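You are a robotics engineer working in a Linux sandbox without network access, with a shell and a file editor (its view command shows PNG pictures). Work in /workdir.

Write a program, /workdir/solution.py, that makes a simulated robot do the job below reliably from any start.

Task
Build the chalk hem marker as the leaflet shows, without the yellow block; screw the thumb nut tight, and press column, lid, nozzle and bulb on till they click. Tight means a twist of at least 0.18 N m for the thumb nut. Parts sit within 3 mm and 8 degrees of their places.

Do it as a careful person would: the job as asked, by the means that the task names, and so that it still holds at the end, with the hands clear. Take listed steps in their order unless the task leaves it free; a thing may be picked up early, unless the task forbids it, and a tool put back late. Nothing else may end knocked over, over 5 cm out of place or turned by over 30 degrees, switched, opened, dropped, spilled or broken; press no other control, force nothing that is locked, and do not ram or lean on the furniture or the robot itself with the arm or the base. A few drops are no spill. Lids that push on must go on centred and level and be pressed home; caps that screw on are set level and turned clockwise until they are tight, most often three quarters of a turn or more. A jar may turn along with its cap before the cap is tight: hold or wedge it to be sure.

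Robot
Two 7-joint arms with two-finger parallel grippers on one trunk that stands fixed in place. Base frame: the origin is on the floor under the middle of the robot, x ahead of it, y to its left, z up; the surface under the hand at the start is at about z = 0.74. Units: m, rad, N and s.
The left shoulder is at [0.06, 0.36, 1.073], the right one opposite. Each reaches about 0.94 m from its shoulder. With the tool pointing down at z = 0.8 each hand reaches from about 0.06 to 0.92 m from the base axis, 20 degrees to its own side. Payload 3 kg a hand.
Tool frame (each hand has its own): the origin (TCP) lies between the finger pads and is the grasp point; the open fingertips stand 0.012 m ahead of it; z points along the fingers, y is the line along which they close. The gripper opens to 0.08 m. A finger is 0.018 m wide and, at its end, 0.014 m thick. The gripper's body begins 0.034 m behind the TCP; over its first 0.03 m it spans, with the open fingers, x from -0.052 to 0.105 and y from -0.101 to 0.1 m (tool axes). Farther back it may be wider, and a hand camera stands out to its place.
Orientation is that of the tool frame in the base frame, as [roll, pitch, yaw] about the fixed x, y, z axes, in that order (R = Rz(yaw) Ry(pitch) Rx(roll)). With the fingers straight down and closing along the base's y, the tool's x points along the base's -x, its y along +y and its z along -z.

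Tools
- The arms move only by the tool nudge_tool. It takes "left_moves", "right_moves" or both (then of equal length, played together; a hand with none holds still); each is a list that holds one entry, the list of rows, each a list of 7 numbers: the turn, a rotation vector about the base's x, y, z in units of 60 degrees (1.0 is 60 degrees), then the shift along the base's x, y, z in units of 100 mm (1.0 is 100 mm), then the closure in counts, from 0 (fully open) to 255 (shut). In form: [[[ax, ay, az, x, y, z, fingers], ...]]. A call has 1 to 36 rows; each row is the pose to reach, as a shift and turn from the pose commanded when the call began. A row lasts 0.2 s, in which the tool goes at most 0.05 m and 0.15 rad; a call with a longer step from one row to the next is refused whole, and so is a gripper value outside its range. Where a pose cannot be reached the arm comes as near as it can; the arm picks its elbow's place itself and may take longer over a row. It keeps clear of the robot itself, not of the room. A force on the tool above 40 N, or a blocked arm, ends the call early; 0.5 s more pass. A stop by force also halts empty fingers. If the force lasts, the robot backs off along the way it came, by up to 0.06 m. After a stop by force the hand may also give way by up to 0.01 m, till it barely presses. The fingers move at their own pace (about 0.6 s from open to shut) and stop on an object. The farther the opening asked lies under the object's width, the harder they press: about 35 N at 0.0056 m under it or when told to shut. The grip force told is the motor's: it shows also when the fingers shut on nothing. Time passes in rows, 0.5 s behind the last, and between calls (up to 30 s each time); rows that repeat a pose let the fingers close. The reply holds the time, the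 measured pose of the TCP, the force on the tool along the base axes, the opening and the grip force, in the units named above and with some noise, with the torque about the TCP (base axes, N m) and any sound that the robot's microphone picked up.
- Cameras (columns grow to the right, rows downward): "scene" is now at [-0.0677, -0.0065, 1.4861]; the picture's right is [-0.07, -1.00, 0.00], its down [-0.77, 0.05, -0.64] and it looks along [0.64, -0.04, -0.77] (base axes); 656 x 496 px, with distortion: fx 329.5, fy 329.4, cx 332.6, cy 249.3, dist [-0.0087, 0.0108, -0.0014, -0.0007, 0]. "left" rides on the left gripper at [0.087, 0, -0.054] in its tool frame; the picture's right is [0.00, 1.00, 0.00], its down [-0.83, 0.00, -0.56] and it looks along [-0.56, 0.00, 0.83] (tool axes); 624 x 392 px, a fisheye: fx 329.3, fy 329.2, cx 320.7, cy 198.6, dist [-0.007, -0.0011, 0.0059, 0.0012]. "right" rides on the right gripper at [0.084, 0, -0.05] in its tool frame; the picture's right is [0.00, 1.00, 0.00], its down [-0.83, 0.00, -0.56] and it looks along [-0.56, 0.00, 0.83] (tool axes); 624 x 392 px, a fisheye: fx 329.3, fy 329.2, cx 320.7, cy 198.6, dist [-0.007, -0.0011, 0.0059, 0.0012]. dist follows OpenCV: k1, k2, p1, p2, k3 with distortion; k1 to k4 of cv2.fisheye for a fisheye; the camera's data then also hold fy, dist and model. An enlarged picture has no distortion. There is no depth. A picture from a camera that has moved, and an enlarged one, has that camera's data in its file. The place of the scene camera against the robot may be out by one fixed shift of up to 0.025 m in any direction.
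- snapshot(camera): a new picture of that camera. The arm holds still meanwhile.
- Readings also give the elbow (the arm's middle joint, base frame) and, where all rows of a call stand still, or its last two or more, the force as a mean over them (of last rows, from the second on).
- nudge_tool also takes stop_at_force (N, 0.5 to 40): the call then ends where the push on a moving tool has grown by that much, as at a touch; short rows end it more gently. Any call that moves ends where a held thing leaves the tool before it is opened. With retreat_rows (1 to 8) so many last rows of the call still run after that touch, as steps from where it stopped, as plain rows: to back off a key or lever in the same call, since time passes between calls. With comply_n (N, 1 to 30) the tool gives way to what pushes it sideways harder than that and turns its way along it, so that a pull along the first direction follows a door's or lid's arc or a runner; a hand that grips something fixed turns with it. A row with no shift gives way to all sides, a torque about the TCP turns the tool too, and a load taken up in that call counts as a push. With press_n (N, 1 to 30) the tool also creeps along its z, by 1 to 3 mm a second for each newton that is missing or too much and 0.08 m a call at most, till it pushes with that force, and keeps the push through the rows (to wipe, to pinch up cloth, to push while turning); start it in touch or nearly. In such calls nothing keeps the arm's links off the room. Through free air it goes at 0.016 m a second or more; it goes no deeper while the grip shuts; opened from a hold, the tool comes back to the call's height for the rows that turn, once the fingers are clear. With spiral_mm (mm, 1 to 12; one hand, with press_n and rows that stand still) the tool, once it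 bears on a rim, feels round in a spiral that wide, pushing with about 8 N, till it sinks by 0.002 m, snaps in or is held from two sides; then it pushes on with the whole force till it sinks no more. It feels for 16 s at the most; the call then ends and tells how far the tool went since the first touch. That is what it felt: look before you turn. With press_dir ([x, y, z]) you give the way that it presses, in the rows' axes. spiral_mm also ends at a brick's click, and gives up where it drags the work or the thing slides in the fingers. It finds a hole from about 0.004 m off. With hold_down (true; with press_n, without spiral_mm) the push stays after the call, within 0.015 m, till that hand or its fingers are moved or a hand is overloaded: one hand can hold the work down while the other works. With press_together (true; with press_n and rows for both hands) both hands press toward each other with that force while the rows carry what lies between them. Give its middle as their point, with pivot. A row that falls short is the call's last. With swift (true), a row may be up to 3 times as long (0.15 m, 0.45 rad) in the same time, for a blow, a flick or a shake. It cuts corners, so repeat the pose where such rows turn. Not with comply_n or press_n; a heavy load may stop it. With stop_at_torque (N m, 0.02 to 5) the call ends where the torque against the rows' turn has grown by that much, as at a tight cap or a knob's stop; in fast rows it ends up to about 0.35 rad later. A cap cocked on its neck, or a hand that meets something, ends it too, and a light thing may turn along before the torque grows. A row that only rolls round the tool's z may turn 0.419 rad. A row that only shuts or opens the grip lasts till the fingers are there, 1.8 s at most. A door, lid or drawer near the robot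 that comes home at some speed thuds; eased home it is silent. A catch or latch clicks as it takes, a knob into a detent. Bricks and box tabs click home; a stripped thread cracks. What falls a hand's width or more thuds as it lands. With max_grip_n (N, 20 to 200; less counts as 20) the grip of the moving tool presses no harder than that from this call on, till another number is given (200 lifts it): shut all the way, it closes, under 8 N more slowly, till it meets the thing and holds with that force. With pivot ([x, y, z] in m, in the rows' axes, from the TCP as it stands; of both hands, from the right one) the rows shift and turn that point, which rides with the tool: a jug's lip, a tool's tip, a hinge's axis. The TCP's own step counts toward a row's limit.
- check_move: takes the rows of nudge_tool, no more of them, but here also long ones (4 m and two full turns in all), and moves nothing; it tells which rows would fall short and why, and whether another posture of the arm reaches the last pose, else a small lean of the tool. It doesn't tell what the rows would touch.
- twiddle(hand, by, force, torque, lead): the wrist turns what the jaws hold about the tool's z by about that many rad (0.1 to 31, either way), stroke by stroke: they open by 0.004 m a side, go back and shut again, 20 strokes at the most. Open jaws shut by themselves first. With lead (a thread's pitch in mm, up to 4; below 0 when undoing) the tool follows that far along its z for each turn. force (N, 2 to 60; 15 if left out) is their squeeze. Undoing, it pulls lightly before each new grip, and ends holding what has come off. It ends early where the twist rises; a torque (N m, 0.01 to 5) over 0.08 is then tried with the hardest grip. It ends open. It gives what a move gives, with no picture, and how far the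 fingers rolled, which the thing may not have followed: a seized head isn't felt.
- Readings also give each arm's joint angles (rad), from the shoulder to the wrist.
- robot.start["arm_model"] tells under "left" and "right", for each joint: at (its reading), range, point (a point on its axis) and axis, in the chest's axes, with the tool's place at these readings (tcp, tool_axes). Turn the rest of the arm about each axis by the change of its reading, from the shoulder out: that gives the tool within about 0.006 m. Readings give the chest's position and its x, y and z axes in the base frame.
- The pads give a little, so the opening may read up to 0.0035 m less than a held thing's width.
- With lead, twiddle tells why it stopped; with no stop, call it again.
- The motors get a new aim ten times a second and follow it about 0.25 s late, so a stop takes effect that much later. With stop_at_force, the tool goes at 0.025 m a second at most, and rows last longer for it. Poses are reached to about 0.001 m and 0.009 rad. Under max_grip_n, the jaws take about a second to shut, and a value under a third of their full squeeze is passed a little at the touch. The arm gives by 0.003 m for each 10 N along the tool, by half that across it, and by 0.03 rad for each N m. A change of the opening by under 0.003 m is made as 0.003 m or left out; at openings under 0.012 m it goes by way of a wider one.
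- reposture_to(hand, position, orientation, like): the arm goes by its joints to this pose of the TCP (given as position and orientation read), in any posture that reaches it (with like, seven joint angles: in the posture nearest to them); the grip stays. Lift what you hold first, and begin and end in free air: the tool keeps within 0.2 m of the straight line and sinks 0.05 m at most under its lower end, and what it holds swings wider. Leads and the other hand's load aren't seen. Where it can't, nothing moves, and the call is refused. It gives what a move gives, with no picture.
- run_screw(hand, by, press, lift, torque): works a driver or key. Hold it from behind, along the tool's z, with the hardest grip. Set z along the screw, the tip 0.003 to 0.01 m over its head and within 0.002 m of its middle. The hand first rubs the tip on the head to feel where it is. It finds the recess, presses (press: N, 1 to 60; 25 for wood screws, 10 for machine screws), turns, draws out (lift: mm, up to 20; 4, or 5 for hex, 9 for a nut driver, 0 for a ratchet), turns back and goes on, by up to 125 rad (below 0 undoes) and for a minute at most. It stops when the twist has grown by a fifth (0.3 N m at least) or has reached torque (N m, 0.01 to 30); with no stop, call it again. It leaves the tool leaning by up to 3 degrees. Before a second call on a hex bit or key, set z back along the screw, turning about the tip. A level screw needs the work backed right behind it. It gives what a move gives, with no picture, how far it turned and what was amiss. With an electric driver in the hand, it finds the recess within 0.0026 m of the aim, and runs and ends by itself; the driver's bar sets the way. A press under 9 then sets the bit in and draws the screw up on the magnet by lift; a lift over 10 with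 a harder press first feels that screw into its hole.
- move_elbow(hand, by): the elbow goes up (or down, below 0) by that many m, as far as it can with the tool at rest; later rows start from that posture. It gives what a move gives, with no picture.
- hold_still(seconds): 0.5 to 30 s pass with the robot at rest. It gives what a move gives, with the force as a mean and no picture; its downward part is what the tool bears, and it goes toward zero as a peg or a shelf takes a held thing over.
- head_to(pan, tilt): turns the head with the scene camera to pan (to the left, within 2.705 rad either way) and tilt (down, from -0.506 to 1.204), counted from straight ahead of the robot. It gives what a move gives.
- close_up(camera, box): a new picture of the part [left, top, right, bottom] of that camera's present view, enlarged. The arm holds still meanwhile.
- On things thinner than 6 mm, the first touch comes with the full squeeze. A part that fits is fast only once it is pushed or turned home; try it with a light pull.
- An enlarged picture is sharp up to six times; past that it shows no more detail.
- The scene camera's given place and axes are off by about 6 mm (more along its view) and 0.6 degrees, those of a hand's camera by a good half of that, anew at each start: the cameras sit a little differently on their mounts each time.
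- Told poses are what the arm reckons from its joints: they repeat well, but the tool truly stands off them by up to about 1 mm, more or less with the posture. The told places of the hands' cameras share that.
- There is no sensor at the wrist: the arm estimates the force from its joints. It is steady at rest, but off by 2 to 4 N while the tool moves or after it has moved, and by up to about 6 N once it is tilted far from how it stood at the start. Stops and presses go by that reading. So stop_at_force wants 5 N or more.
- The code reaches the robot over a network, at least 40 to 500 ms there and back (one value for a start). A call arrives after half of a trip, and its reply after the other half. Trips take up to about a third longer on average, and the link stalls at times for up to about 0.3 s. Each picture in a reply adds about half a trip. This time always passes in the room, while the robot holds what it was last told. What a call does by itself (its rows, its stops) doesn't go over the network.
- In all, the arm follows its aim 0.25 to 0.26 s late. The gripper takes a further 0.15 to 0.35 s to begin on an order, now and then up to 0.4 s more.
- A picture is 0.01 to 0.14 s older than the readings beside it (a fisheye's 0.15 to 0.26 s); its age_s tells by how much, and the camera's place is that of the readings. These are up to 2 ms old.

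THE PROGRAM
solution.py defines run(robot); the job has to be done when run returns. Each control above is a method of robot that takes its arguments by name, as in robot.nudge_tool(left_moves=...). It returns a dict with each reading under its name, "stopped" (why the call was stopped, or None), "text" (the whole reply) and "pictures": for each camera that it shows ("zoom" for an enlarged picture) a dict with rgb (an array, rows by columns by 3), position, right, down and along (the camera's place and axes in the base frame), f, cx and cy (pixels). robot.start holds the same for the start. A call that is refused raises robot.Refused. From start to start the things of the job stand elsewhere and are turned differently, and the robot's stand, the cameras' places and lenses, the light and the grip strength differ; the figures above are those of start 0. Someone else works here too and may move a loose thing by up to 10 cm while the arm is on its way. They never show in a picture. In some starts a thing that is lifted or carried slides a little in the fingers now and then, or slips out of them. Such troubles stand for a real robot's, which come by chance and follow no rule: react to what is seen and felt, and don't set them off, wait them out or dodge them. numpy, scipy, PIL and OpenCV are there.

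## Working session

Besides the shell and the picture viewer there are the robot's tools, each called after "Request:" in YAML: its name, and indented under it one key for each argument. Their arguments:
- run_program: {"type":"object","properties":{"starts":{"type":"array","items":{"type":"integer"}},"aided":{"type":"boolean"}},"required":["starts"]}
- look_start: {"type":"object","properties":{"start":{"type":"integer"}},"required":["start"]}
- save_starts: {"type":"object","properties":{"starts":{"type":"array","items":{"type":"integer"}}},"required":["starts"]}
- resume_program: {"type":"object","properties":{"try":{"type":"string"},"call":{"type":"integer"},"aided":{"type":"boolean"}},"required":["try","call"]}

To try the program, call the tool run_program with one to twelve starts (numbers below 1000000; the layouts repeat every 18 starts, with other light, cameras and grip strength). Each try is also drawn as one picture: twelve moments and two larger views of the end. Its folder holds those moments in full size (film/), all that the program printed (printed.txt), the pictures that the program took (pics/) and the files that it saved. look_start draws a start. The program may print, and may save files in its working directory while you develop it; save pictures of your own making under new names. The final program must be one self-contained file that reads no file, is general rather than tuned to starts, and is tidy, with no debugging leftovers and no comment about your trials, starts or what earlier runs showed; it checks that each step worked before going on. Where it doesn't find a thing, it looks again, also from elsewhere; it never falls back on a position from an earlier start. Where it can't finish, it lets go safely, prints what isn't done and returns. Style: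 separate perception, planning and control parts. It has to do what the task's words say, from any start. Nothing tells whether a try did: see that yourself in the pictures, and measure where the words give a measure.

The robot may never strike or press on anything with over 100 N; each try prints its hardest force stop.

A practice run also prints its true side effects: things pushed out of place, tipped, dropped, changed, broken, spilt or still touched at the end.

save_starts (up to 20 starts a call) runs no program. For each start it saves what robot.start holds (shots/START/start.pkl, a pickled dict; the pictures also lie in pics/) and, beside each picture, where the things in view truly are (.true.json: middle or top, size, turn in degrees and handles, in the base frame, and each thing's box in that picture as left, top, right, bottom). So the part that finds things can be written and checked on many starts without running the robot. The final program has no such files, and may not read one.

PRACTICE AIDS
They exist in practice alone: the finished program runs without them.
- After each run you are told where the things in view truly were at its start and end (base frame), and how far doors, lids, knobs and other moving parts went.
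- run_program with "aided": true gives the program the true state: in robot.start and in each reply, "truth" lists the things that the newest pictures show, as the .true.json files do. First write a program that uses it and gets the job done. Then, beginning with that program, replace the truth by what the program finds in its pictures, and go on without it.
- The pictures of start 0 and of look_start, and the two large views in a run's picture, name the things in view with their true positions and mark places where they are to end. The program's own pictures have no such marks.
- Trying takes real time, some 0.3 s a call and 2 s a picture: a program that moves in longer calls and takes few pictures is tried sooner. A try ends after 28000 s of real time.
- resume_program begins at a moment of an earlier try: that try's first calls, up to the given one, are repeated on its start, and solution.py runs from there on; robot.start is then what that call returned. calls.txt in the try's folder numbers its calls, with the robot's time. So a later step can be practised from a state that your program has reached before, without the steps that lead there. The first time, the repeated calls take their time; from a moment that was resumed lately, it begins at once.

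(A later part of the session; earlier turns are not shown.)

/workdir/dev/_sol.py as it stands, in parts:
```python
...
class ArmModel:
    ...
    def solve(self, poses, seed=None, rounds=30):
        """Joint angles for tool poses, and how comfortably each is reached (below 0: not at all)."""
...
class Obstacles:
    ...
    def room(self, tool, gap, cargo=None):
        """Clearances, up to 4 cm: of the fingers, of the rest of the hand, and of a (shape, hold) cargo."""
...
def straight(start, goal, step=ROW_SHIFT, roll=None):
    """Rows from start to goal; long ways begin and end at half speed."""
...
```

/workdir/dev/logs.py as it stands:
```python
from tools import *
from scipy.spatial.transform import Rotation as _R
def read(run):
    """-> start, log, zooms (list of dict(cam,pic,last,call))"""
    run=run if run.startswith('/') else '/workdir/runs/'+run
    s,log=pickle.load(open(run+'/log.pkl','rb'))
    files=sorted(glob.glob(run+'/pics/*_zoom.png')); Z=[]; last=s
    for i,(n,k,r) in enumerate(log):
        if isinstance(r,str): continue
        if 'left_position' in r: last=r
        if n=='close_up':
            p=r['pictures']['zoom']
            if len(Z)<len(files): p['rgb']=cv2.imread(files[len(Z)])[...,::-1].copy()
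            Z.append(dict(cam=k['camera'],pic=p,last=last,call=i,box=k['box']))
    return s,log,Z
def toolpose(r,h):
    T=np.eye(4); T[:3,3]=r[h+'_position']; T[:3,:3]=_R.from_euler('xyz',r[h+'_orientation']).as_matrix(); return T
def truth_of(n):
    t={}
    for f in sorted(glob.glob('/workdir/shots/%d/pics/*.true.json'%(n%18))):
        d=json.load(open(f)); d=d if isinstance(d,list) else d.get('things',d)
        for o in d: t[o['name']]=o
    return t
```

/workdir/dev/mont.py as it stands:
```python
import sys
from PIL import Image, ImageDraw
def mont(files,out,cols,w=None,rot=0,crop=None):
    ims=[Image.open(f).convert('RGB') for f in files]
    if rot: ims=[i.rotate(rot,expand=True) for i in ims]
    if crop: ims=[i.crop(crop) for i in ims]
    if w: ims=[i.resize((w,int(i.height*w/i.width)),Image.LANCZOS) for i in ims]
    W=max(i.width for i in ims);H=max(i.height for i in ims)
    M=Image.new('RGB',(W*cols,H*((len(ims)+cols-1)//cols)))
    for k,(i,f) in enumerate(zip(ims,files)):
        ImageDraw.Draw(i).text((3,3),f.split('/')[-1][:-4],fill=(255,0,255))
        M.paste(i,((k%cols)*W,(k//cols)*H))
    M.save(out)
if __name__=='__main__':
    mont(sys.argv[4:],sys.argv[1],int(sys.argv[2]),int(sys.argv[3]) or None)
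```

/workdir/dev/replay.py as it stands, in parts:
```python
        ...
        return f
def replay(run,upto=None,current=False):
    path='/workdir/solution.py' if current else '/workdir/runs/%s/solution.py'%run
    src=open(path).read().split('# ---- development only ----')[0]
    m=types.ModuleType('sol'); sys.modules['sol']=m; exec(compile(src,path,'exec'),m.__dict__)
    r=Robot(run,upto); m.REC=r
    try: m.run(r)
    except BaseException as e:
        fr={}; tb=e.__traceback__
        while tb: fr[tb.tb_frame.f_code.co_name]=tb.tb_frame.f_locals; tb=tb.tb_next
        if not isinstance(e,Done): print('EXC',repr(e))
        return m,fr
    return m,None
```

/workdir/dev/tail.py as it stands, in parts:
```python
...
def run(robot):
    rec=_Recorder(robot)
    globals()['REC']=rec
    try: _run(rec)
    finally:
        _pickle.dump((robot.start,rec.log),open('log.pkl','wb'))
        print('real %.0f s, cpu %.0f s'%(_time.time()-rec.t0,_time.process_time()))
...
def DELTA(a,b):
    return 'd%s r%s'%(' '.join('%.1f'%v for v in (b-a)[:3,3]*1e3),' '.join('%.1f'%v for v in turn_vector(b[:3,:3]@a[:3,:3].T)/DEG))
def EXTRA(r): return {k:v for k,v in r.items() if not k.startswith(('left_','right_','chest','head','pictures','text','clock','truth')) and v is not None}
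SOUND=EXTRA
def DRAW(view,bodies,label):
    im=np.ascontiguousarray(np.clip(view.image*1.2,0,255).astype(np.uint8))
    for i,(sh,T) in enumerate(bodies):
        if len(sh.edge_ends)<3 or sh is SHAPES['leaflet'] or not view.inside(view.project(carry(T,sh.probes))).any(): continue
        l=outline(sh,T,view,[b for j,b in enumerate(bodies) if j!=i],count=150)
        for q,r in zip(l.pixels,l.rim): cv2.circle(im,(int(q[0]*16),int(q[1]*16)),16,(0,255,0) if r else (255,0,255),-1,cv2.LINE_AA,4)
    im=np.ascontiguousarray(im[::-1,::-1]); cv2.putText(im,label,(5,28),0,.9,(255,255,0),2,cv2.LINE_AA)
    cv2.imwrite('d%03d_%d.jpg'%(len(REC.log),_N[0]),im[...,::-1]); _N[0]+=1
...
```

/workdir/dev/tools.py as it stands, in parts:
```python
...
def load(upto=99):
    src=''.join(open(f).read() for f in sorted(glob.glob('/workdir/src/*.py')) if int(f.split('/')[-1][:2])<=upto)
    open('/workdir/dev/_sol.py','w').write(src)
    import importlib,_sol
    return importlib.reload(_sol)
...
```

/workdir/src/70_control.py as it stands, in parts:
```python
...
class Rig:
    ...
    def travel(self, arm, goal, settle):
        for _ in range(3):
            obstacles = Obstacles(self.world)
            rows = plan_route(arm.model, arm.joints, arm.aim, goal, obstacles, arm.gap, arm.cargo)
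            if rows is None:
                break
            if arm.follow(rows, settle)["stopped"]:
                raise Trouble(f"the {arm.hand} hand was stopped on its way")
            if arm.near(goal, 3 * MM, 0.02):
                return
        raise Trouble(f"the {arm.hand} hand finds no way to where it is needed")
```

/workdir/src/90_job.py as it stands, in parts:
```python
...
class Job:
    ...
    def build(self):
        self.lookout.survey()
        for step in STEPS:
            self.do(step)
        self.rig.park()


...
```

Request:
run_program:
  starts: [0,4]
  aided: true

```text
start 0: the program ran to its end; ended at 47 s after 29 calls; force stops 0; side effects: none; picture: runs/010_start0/film.png
truly, at the start (base frame, m): hem marker base middle [0.588, -0.028, 0.763], turned -90.0 degrees; blue gauge block middle [0.426, 0.265, 0.763], turned -176.0 degrees; red gauge block middle [0.635, 0.377, 0.754], turned -15.0 degrees; marker carriage middle [0.436, -0.014, 0.764], turned -43.0 degrees; top sleeve middle [0.685, 0.12, 0.76], turned -51.0 degrees; chalk jar middle [0.408, -0.127, 0.77], turned -161.0 degrees; chalk sieve middle [0.588, -0.304, 0.755], turned -50.0 degrees; feed pipe middle [0.403, -0.281, 0.759], turned 5.0 degrees; scale column middle [0.638, 0.122, 0.811], turned -90.0 degrees; thumb nut middle [0.523, 0.216, 0.754], turned 164.0 degrees; jar lid middle [0.422, -0.385, 0.756], turned 82.0 degrees; fan nozzle middle [0.672, -0.379, 0.76], turned 112.0 degrees; puffer bulb middle [0.693, -0.125, 0.766], turned 142.0 degrees; yellow gauge block middle [0.638, 0.212, 0.759], turned -80.0 degrees; hem marker work board middle [0.548, -0.028, 0.75], turned -90.0 degrees; hem marker leaflet middle [0.853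, 0.059, 0.873], turned -85.0 degrees
truly, at the end (base frame, m): hem marker base middle [0.588, -0.028, 0.763], turned -90.0 degrees; blue gauge block middle [0.426, 0.265, 0.763], turned -176.0 degrees; red gauge block middle [0.636, 0.383, 0.752], turned -4.0 degrees; marker carriage middle [0.436, -0.014, 0.764], turned -43.0 degrees; top sleeve middle [0.73, 0.177, 0.753], turned 89.0 degrees; chalk jar middle [0.408, -0.127, 0.77], turned -161.0 degrees; chalk sieve middle [0.588, -0.304, 0.755], turned -50.0 degrees; feed pipe middle [0.403, -0.281, 0.759], turned 5.0 degrees; scale column middle [0.709, 0.042, 0.759], turned 25.0 degrees; thumb nut middle [0.523, 0.216, 0.754], turned 164.0 degrees; jar lid middle [0.422, -0.385, 0.756], turned 82.0 degrees; fan nozzle middle [0.672, -0.379, 0.76], turned 112.0 degrees; puffer bulb middle [0.693, -0.125, 0.766], turned 142.0 degrees; yellow gauge block middle [0.638, 0.212, 0.759], turned -80.0 degrees; hem marker work board middle [0.548, -0.028, 0.75], turned -90.0 degrees; hem marker leaflet middle [0.853, 0.059, 0.873], turned -85.0 degrees
left camera: support 0.68 [-4.4 -0.1  1.4]
right camera: support 0.71 [  1.    0.6 -13.4]
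[21] ===== column t=30
[21] plan column left True 0.3 slant 0 0 tcp [  0.   0. 105.]
[24] inspect column (np.float64(0.9), array([-0. ,  0.2,  0.7]), 0.6)
[27] grasp column 0.0137 35.2 [-0.1, 0.2, 0.9]
Not done: the left hand was stopped on its way.
real 77 s, cpu 15 s

start 4: the program ran to its end; ended at 73 s after 39 calls; force stops 0; side effects: none; picture: runs/010_start4/film.png
truly, at the start (base frame, m): hem marker base middle [0.583, -0.05, 0.763], turned -91.0 degrees; blue gauge block middle [0.674, 0.311, 0.763], turned 129.0 degrees; red gauge block middle [0.565, 0.168, 0.756], turned 99.0 degrees; marker carriage middle [0.419, -0.07, 0.764], turned 157.0 degrees; top sleeve middle [0.394, 0.065, 0.76], turned -103.0 degrees; chalk jar middle [0.53, -0.166, 0.77], turned -122.0 degrees; chalk sieve middle [0.589, -0.368, 0.755], turned 57.0 degrees; feed pipe middle [0.508, -0.348, 0.759], turned -8.0 degrees; scale column middle [0.637, 0.099, 0.811], turned -91.0 degrees; thumb nut middle [0.713, 0.194, 0.753], turned 40.0 degrees; jar lid middle [0.433, -0.424, 0.756], turned -71.0 degrees; fan nozzle middle [0.503, -0.426, 0.76], turned -158.0 degrees; puffer bulb middle [0.698, 0.12, 0.766], turned -91.0 degrees; yellow gauge block middle [0.638, 0.189, 0.759], turned -81.0 degrees; hem marker work board middle [0.543, -0.05, 0.75], turned -91.0 degrees
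truly, at the end (base frame, m): hem marker base middle [0.584, -0.05, 0.763], turned -91.0 degrees; blue gauge block middle [0.674, 0.311, 0.763], turned 129.0 degrees; red gauge block middle [0.565, 0.168, 0.756], turned 99.0 degrees; marker carriage middle [0.419, -0.07, 0.764], turned 157.0 degrees; top sleeve middle [0.394, 0.065, 0.76], turned -103.0 degrees; chalk jar middle [0.53, -0.166, 0.77], turned -122.0 degrees; chalk sieve middle [0.589, -0.368, 0.755], turned 57.0 degrees; feed pipe middle [0.508, -0.348, 0.759], turned -8.0 degrees; scale column middle [0.595, -0.099, 0.826], turned -91.0 degrees; thumb nut middle [0.713, 0.194, 0.753], turned 40.0 degrees; jar lid middle [0.433, -0.424, 0.756], turned -71.0 degrees; fan nozzle middle [0.503, -0.426, 0.76], turned -158.0 degrees; puffer bulb middle [0.698, 0.12, 0.766], turned -91.0 degrees
left camera: support 0.68 [ 0.2 -2.5 -1. ]
right camera: support 0.68 [-2.2 -0.3 -2.4]
[21] ===== column t=33
[21] plan column right True 0.3 slant 0 0 tcp [  0.   0. 105.]
[23] inspect column (np.float64(0.94), array([ 0.9, -0.4,  0.5]), 0.3)
[26] grasp column 0.0138 24.3 [0.5, 1.4, 3.2]
[29] held column 0.94 d-0.7 0.5 -1.3 r-0.3 -0.4 -0.3
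[29] guide base 0.91 78 d0.2 -0.6 0.2 r-0.2 0.1 0.3
[31] trim d-0.1 -0.1 -0.3 r0.0 0.1 -0.0 d0.0 0.0 0.0 r0.0 0.0 0.0
[32] down True d0.7 0.1 3.0 r0.1 0.2 -0.0 [0.9, 4.4, 2.9] {'stopped': "stopped in row 11 (right hand): the force on the tool changed by as much as was asked; the commanded pose now lies on the row's line, as far along as the tool got", "right joints allow a turn about the tool's z of": [2.269, -4.712], 'stopped in row 11 (right hand)': "the force on the tool changed by as much as was asked; the commanded pose now lies on the row's line, as far along as the tool got"}
[33] press d0.5 0.4 1.7 r0.4 -0.2 0.0 [-7.5, 1.8, 24.2] {"right joints allow a turn about the tool's z of": [2.269, -4.712], 'heard': 'snap'}
[36] seated column 0.95 393 d-0.2 -0.0 1.9 r0.1 -0.1 -0.3
[36] ===== blue block t=65
[36] plan blue block left True 1.2 slant 1 0 tcp [ 0.  0. 29.]
Not done: the right hand finds no way to where it is needed.
real 115 s, cpu 16 s
```

```bash
cd /workdir/dev && cat > lg.py <<'E'
from logs import *
s,log=pickle.load(open(glob.glob('/workdir/runs/%s*/log.pkl'%sys.argv[1])[0],'rb'))
a,b=(int(x) for x in sys.argv[2:4]) if len(sys.argv)>2 else (0,9999)
for i,(n,k,r) in enumerate(log,1):
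    if not a<=i<=b or n=='close_up': continue
    if isinstance(r,str): print(i,n,'REFUSED',r); continue
    h=k.get('hand') or ('left' if 'left_moves' in k else 'right')
    ex={x:v for x,v in r.items() if not x.startswith(('left_','right_','chest','head','pictures','text','clock','truth','stopped in','right joints','left joints')) and v is not None}
    print(i,n[:5],h[0],len(k.get(h+'_moves',[[]])[0]),{x:v for x,v in k.items() if 'moves' not in x and x!='hand'} or '','t%.1f'%r['clock'],r[h+'_position'],'F',r[h+'_wrist_force'],'M',r[h+'_ft_torque'],'gap',r[h+'_finger_gap'],r[h+'_finger_force'],np.round(r[h+'_joint angles'],1) if len(sys.argv)>4 else '',ex or '')
E
python3 lg.py 010_start0 22 40 j; cat > t.py <<'E'
from replay import *
import builtins
builtins.NOTE=builtins.DRAW=builtins.DELTA=builtins.EXTRA=builtins.SOUND=lambda *a:None
m,fr=replay('010_start4'); L=fr['travel']; arm=L['arm']; ob=L['obstacles']
print(arm.joints,arm.aim.round(3),arm.model.solve([arm.aim,L['goal']]),ob.room(arm.aim,arm.gap))
E
python3 t.py
```

```text
22 nudge r 15  t35.7 [0.36, -0.4801, 1.0805] F [-1.1, 1.1, -1.3] M [-0.16, -0.23, -0.07] gap 0.08 0.1 [-0.1 -0.8 -0.3  2.7 -0.2  1.2 -0.2] 
23 nudge l 16  t39.5 [0.6378, 0.1213, 0.9081] F [-0.8, 0.8, 0.2] M [-0.17, -0.24, 0.05] gap 0.0296 0.0 [ 0.3  0.4  0.1  1.9 -0.1  0.8  0.4] 
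25 nudge l 1  t40.9 [0.6386, 0.1214, 0.8941] F [-1.0, 0.4, 2.1] M [-0.19, -0.21, -0.01] gap 0.0296 0.0 [ 0.3  0.5  0.1  1.9 -0.1  0.8  0.4] 
26 nudge l 11 {'stop_at_force': 8} t43.6 [0.6385, 0.1216, 0.8534] F [-0.1, 0.3, 1.0] M [0.0, -0.02, 0.2] gap 0.0296 0.1 [ 0.3  0.5  0.1  1.9 -0.1  0.7  0.5] 
27 nudge l 2  t45.0 [0.6384, 0.1215, 0.8535] F [-0.1, 0.2, 0.9] M [-0.02, -0.02, 0.2] gap 0.0137 35.2 [ 0.3  0.5  0.1  1.9 -0.1  0.7  0.5] 
28 nudge l 3  t46.1 [0.6382, 0.1219, 0.8786] F [-0.7, 1.4, -0.5] M [-0.15, -0.12, 0.09] gap 0.0137 34.8 [ 0.3  0.5  0.1  1.9 -0.1  0.7  0.4] 
29 nudge l 19  t47.4 [0.6313, 0.0801, 0.9193] F [-0.7, -0.1, 0.6] M [-0.15, -0.08, 0.07] gap 0.0 26.9 [ 0.3  0.4  0.2  1.9 -0.1  0.8  0.2] {'stopped': 'stopped in row 4 (left hand): the held thing left the tool; the commanded pose is now the measured one'}
left camera: support 0.68 [ 0.2 -2.5 -1. ]
right camera: support 0.68 [-2.2 -0.3 -2.4]
Not done: the right hand finds no way to where it is needed.Traceback (most recent call last):
  File "/workdir/dev/t.py", line 4, in <module>
    m,fr=replay('010_start4'); L=fr['travel']; arm=L['arm']; ob=L['obstacles']
                                 ~~^^^^^^^^^^
TypeError: 'NoneType' object is not subscriptable
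```

View /workdir/runs/010_start0/film.png

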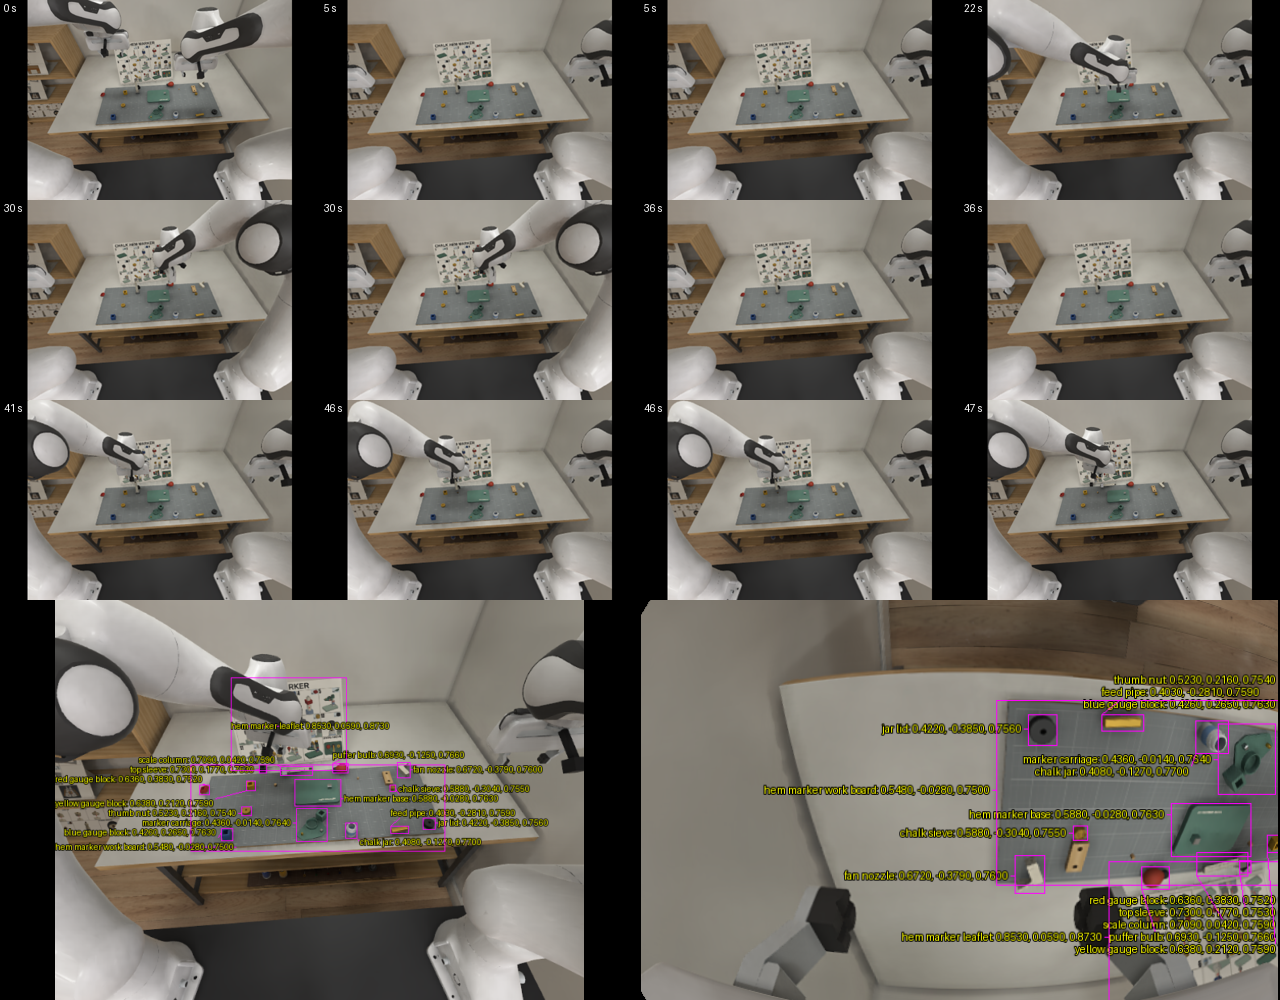

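```bash
cd /workdir/dev && python3 - <<'E'
s=open('replay.py').read()
s=s.replace("    try: m.run(r)","""    for k in 'NOTE DRAW DELTA EXTRA SOUND'.split(): setattr(m,k,lambda *a:None)
    if hook: hook(m)
    try: m.Job(r).build() if hasattr(m,'Job') else m.run(r)""").replace("current=False):","current=False,hook=None):")
open('replay.py','w').write(s)
E
cat > t.py <<'E'
from replay import *
m,fr=replay('010_start4'); L=fr['travel']; arm=L['arm']; ob=L['obstacles']
print(arm.joints,arm.aim.round(3),arm.model.solve([arm.aim,L['goal']]),ob.room(arm.aim,arm.gap))
rows=m.straight(arm.aim,L['goal']); print(arm.model.solve(rows)[1].round(2))
E
python3 t.py; python3 lg.py 010_start4 27 40 j; python3 mont.py a.png 3 600 ../runs/010_start4/d*.jpg
```

```text
left camera: support 0.68 [ 0.2 -2.5 -1. ]
right camera: support 0.68 [-2.2 -0.3 -2.4]
EXC Trouble('the right hand finds no way to where it is needed')
[ 0.202 -0.833 -0.522  2.716 -0.41   1.22  -0.019] [[-1.    0.   -0.    0.36]
 [ 0.    1.   -0.   -0.48]
 [ 0.    0.   -1.    1.08]
 [ 0.    0.    0.    1.  ]] (array([[-0.22560693, -0.74058032, -0.13953805,  2.70925582, -0.10213555,
         1.1698124 , -0.28894978],
       [-0.22560693, -0.74058032, -0.13953805,  2.70925582, -0.10213555,
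         1.1698124 , -0.28894978]]), array([0.24074418, 0.24074418])) (np.float64(0.04), np.float64(0.04), 0.04)
[0.24]
27 nudge r 3  t48.1 [0.6364, 0.0977, 0.8797] F [-0.4, 2.8, -0.4] M [-0.12, -0.1, -0.18] gap 0.0138 24.0 [ 0.8  0.8 -0.2  1.4  0.2  1.   0.6] 
28 nudge r 12  t51.2 [0.6056, -0.0991, 0.898] F [0.4, 2.3, -0.1] M [-0.07, 0.05, -0.09] gap 0.0138 23.8 [ 0.7  0.4 -0.2  2.   0.1  0.7  0.4] 
30 nudge r 2  t52.8 [0.5946, -0.099, 0.8967] F [3.3, 2.2, 0.7] M [0.0, 0.28, -0.02] gap 0.0138 23.9 [ 0.7  0.4 -0.2  2.   0.1  0.7  0.4] 
31 nudge r 6  t54.8 [0.5945, -0.0986, 0.8837] F [2.0, 3.2, 3.1] M [-0.17, 0.05, -0.03] gap 0.0138 23.4 [ 0.7  0.4 -0.2  2.   0.1  0.7  0.4] 
32 nudge r 12 {'stop_at_force': 8} t57.8 [0.5953, -0.0984, 0.8694] F [0.9, 4.4, 2.9] M [-0.34, -0.16, -0.07] gap 0.0138 24.2 [ 0.7  0.4 -0.2  2.   0.1  0.7  0.4] {'stopped': "stopped in row 11 (right hand): the force on the tool changed by as much as was asked; the commanded pose now lies on the row's line, as far along as the tool got"}
33 nudge r 8 {'press_n': 25, 'press_dir': [0, 0, -1]} t60.1 [0.5951, -0.0981, 0.8681] F [-7.5, 1.8, 24.2] M [-0.48, 0.01, -0.01] gap 0.0138 23.6 [ 0.7  0.4 -0.2  2.   0.1  0.7  0.4] {'heard': 'snap'}
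34 nudge r 2  t62.5 [0.5946, -0.0984, 0.8681] F [1.1, 4.4, 1.5] M [-0.29, 0.08, -0.01] gap 0.0208 0.0 [ 0.7  0.4 -0.2  2.   0.1  0.7  0.4] 
35 nudge r 8  t64.9 [0.5944, -0.099, 0.9044] F [-0.4, 4.0, -0.2] M [-0.16, 0.02, -0.17] gap 0.0208 0.0 [ 0.7  0.4 -0.2  2.   0.1  0.8  0.4] 
37 nudge r 14  t70.8 [0.3591, -0.4801, 1.0685] F [0.6, 2.4, -0.4] M [-0.07, -0.02, -0.1] gap 0.0208 0.0 [ 0.2 -0.8 -0.5  2.7 -0.4  1.2 -0. ] 
38 nudge r 2  t71.9 [0.3592, -0.4802, 1.0689] F [0.5, 2.2, -0.6] M [0.04, -0.01, -0.17] gap 0.0208 0.0 [ 0.2 -0.8 -0.5  2.7 -0.4  1.2 -0. ] 
39 nudge r 2  t73.1 [0.3592, -0.4802, 1.0689] F [0.5, 2.2, -0.5] M [0.03, 0.0, -0.17] gap 0.0208 0.1 [ 0.2 -0.8 -0.5  2.7 -0.4  1.2 -0. ] 
```

View /workdir/dev/a.png

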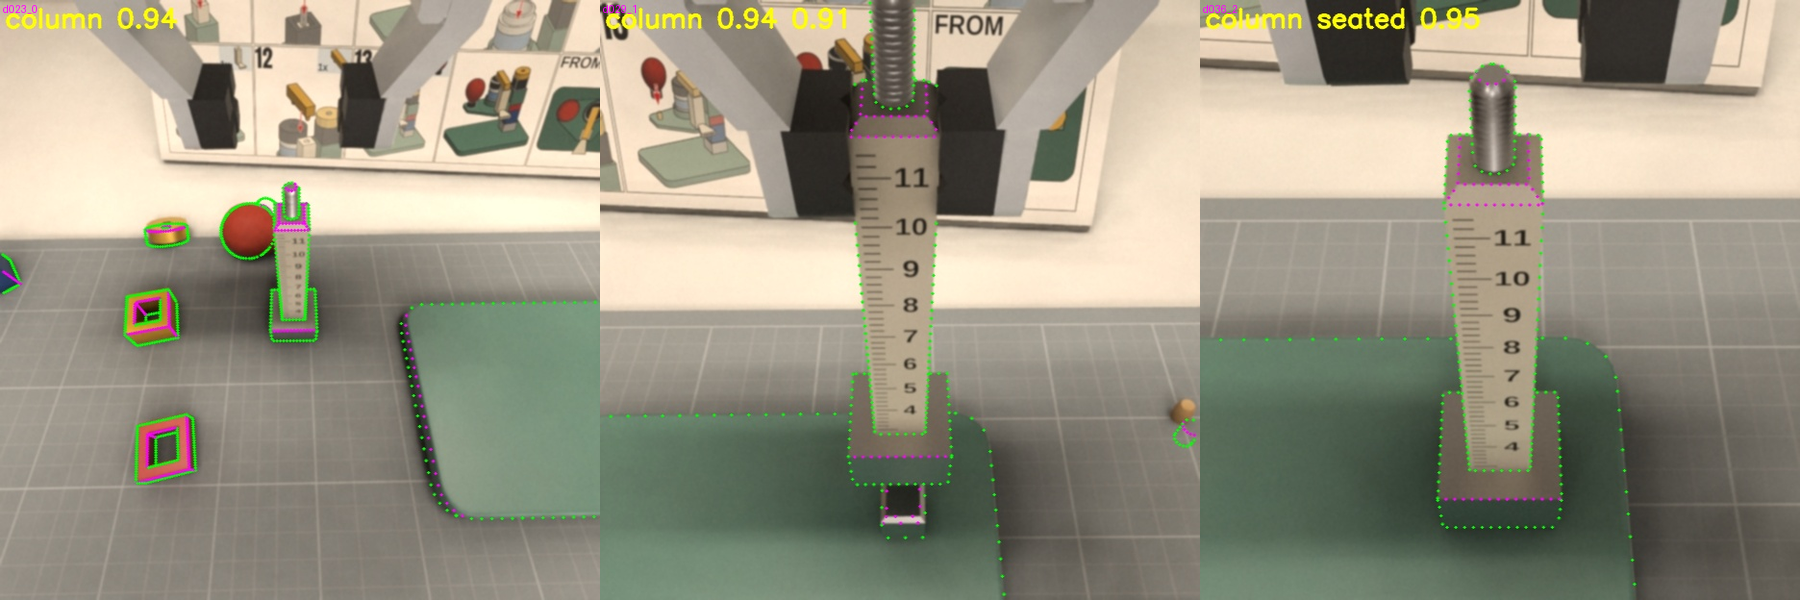

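```bash
cd /workdir/dev && python3 - <<'E'
from logs import *
s,log=pickle.load(open('/workdir/runs/010_start4/log.pkl','rb'))
print(s['arm_model']['right']['range']); print(log[36][2]['text'][:900]); print(log[32][2]['text'][-500:])
E
```

```text
[[-2.86234, 2.86234], [-1.72788, 1.72788], [-2.86234, 2.86234], [0.10472, 3.03687], [-2.86234, 2.86234], [-0.57596, 3.12414], [-3.64774, 2.07694]]
clock: 70.8
left_position: [0.3601, 0.4792, 1.08]
left_orientation: [3.141, -0.002, 3.141]
left_wrist_force: [-0.2, 1.1, 0.2]
left_ft_torque: [-0.14, -0.13, -0.03]
left_finger_gap: 0.08
left_finger_force: 0.1
left_joint angles: [-0.08, -0.759, -0.267, 2.707, -0.197, 1.185, -0.201]
left_elbow: [-0.101, 0.3688, 1.357]
right_position: [0.3591, -0.4801, 1.0685]
right_orientation: [-3.136, -0.004, -3.14]
right_wrist_force: [0.6, 2.4, -0.4]
right_ft_torque: [-0.07, -0.02, -0.1]
right_finger_gap: 0.0208
right_finger_force: 0.0
right_joint angles: [0.202, -0.834, -0.524, 2.716, -0.41, 1.218, -0.019]
right_elbow: [-0.1139, -0.4381, 1.3379]
right joints allow a turn about the tool's z of: [3.491, -4.189]
chest position: [0.0001, 0.0, 1.0729]
chest axes: [[1.0, -0.0001, 0.0], [0.0001, 1.0, 0.0], [0.0, 0.0, 1.0]]
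head pan, tilt: [-0.115, 0.876]
, 3.122]
right_wrist_force: [-7.5, 1.8, 24.2]
right_mean force: [-5.53, 2.28, 21.06]
right_ft_torque: [-0.48, 0.01, -0.01]
right_finger_gap: 0.0138
right_finger_force: 23.6
right_joint angles: [0.66, 0.44, -0.208, 2.042, 0.141, 0.679, 0.38]
right_elbow: [0.235, -0.2462, 1.3239]
right joints allow a turn about the tool's z of: [2.269, -4.712]
chest position: [-0.0006, -0.0001, 1.073]
chest axes: [[1.0, 0.0, 0.0007], [0.0, 1.0, 0.0], [-0.0007, 0.0, 1.0]]
head pan, tilt: [-0.115, 0.876]
heard: snap
```

```bash
cd /workdir; wc -l src/*.py dev/*.py; cat build.sh; cat src/00_head.py src/10_frames.py
```

```text
    23 src/00_head.py
    67 src/10_frames.py
   101 src/20_mesh.py
    78 src/25_parts.py
    80 src/27_world.py
    80 src/28_steps.py
   239 src/30_fit.py
   395 src/35_find.py
   159 src/50_arm.py
    88 src/55_route.py
   273 src/60_grasp.py
   172 src/70_control.py
   129 src/80_look.py
   107 src/85_handle.py
    33 src/90_job.py
  1532 dev/_sol.py
    61 dev/bundle.py
    64 dev/bundle2.py
     6 dev/fake.py
     9 dev/lg.py
    63 dev/lib0.py
    23 dev/logs.py
    15 dev/mont.py
    16 dev/parts.py
    45 dev/pm.py
    30 dev/replay.py
     7 dev/sv.py
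     4 dev/t.py
    23 dev/t1.py
    14 dev/t2.py
    16 dev/t3.py
    25 dev/t4.py
    34 dev/t5.py
    14 dev/t6.py
    31 dev/t7.py
    27 dev/t8.py
    28 dev/t9.py
    47 dev/tail.py
    31 dev/tools.py
    37 dev/x_gather.py
    18 dev/x_parts.py
  4244 total
#!/bin/bash
# build.sh [extra files...] -> solution.py  (no args: final)
cd /workdir; cat src/*.py "$@" > solution.py; python3 -c "import ast;ast.parse(open('solution.py').read())"
"""Builds the chalk hem marker with two arms.

The file has five parts: geometry (frames and the shapes of all things),
perception (finding those shapes in pictures), planning (reach, clearance,
grasps and views), control (moving the arms) and the job itself.
Lengths are in metres, except in the tables of shapes, which are in mm.
"""
import copy
import functools
import itertools
from dataclasses import dataclass, replace

import cv2
import numpy as np
from scipy.spatial import ConvexHull, cKDTree
from scipy.spatial.transform import Rotation

MM = 0.001
DEG = np.pi / 180
HANDS = ("left", "right")
X, Y, Z = np.eye(3)


# =============================================================================
# Geometry: frames
# =============================================================================

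def unit(v):
    return v / np.maximum(np.linalg.norm(v, axis=-1, keepdims=True), 1e-12)


def turn(vector):
    """Rotation matrix of a rotation vector."""
    return Rotation.from_rotvec(vector).as_matrix()


def turn_vector(matrix):
    return Rotation.from_matrix(matrix).as_rotvec()


def swing(a, b):
    """The shortest rotation that takes direction a to direction b."""
    axis = np.cross(a, b)
    return turn(unit(axis) * np.arctan2(np.linalg.norm(axis), np.dot(a, b)))


def frame(position=(0, 0, 0), rotation=None):
    pose = np.eye(4)
    pose[:3, 3] = position
    if rotation is not None:
        pose[:3, :3] = rotation
    return pose


def inverse(pose):
    return frame(-pose[:3, :3].T @ pose[:3, 3], pose[:3, :3].T)


def carry(pose, points):
    """Points given in a frame, expressed in that frame's parent."""
    return np.asarray(points) @ pose[:3, :3].T + pose[:3, 3]


def shifted(pose, shift):
    return frame(pose[:3, 3] + shift, pose[:3, :3])


def turned(pose, rotation, about):
    """The pose after a rotation about a point, both in the parent frame."""
    return frame(about + rotation @ (pose[:3, 3] - about), rotation @ pose[:3, :3])


def level(pose):
    """The nearest pose whose z is upright."""
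    return frame(pose[:3, 3], swing(pose[:3, 2], Z) @ pose[:3, :3])


def angle_between(a, b):
    return float(np.arccos(np.clip(np.dot(unit(a), unit(b)), -1, 1)))


def heading(pose):
    return float(np.arctan2(pose[1, 0], pose[0, 0]))


def ramp(value, low, high):
    """0 at low, 1 at high, linear between; low may be the larger."""
    return np.clip((value - low) / (high - low), 0, 1)
```

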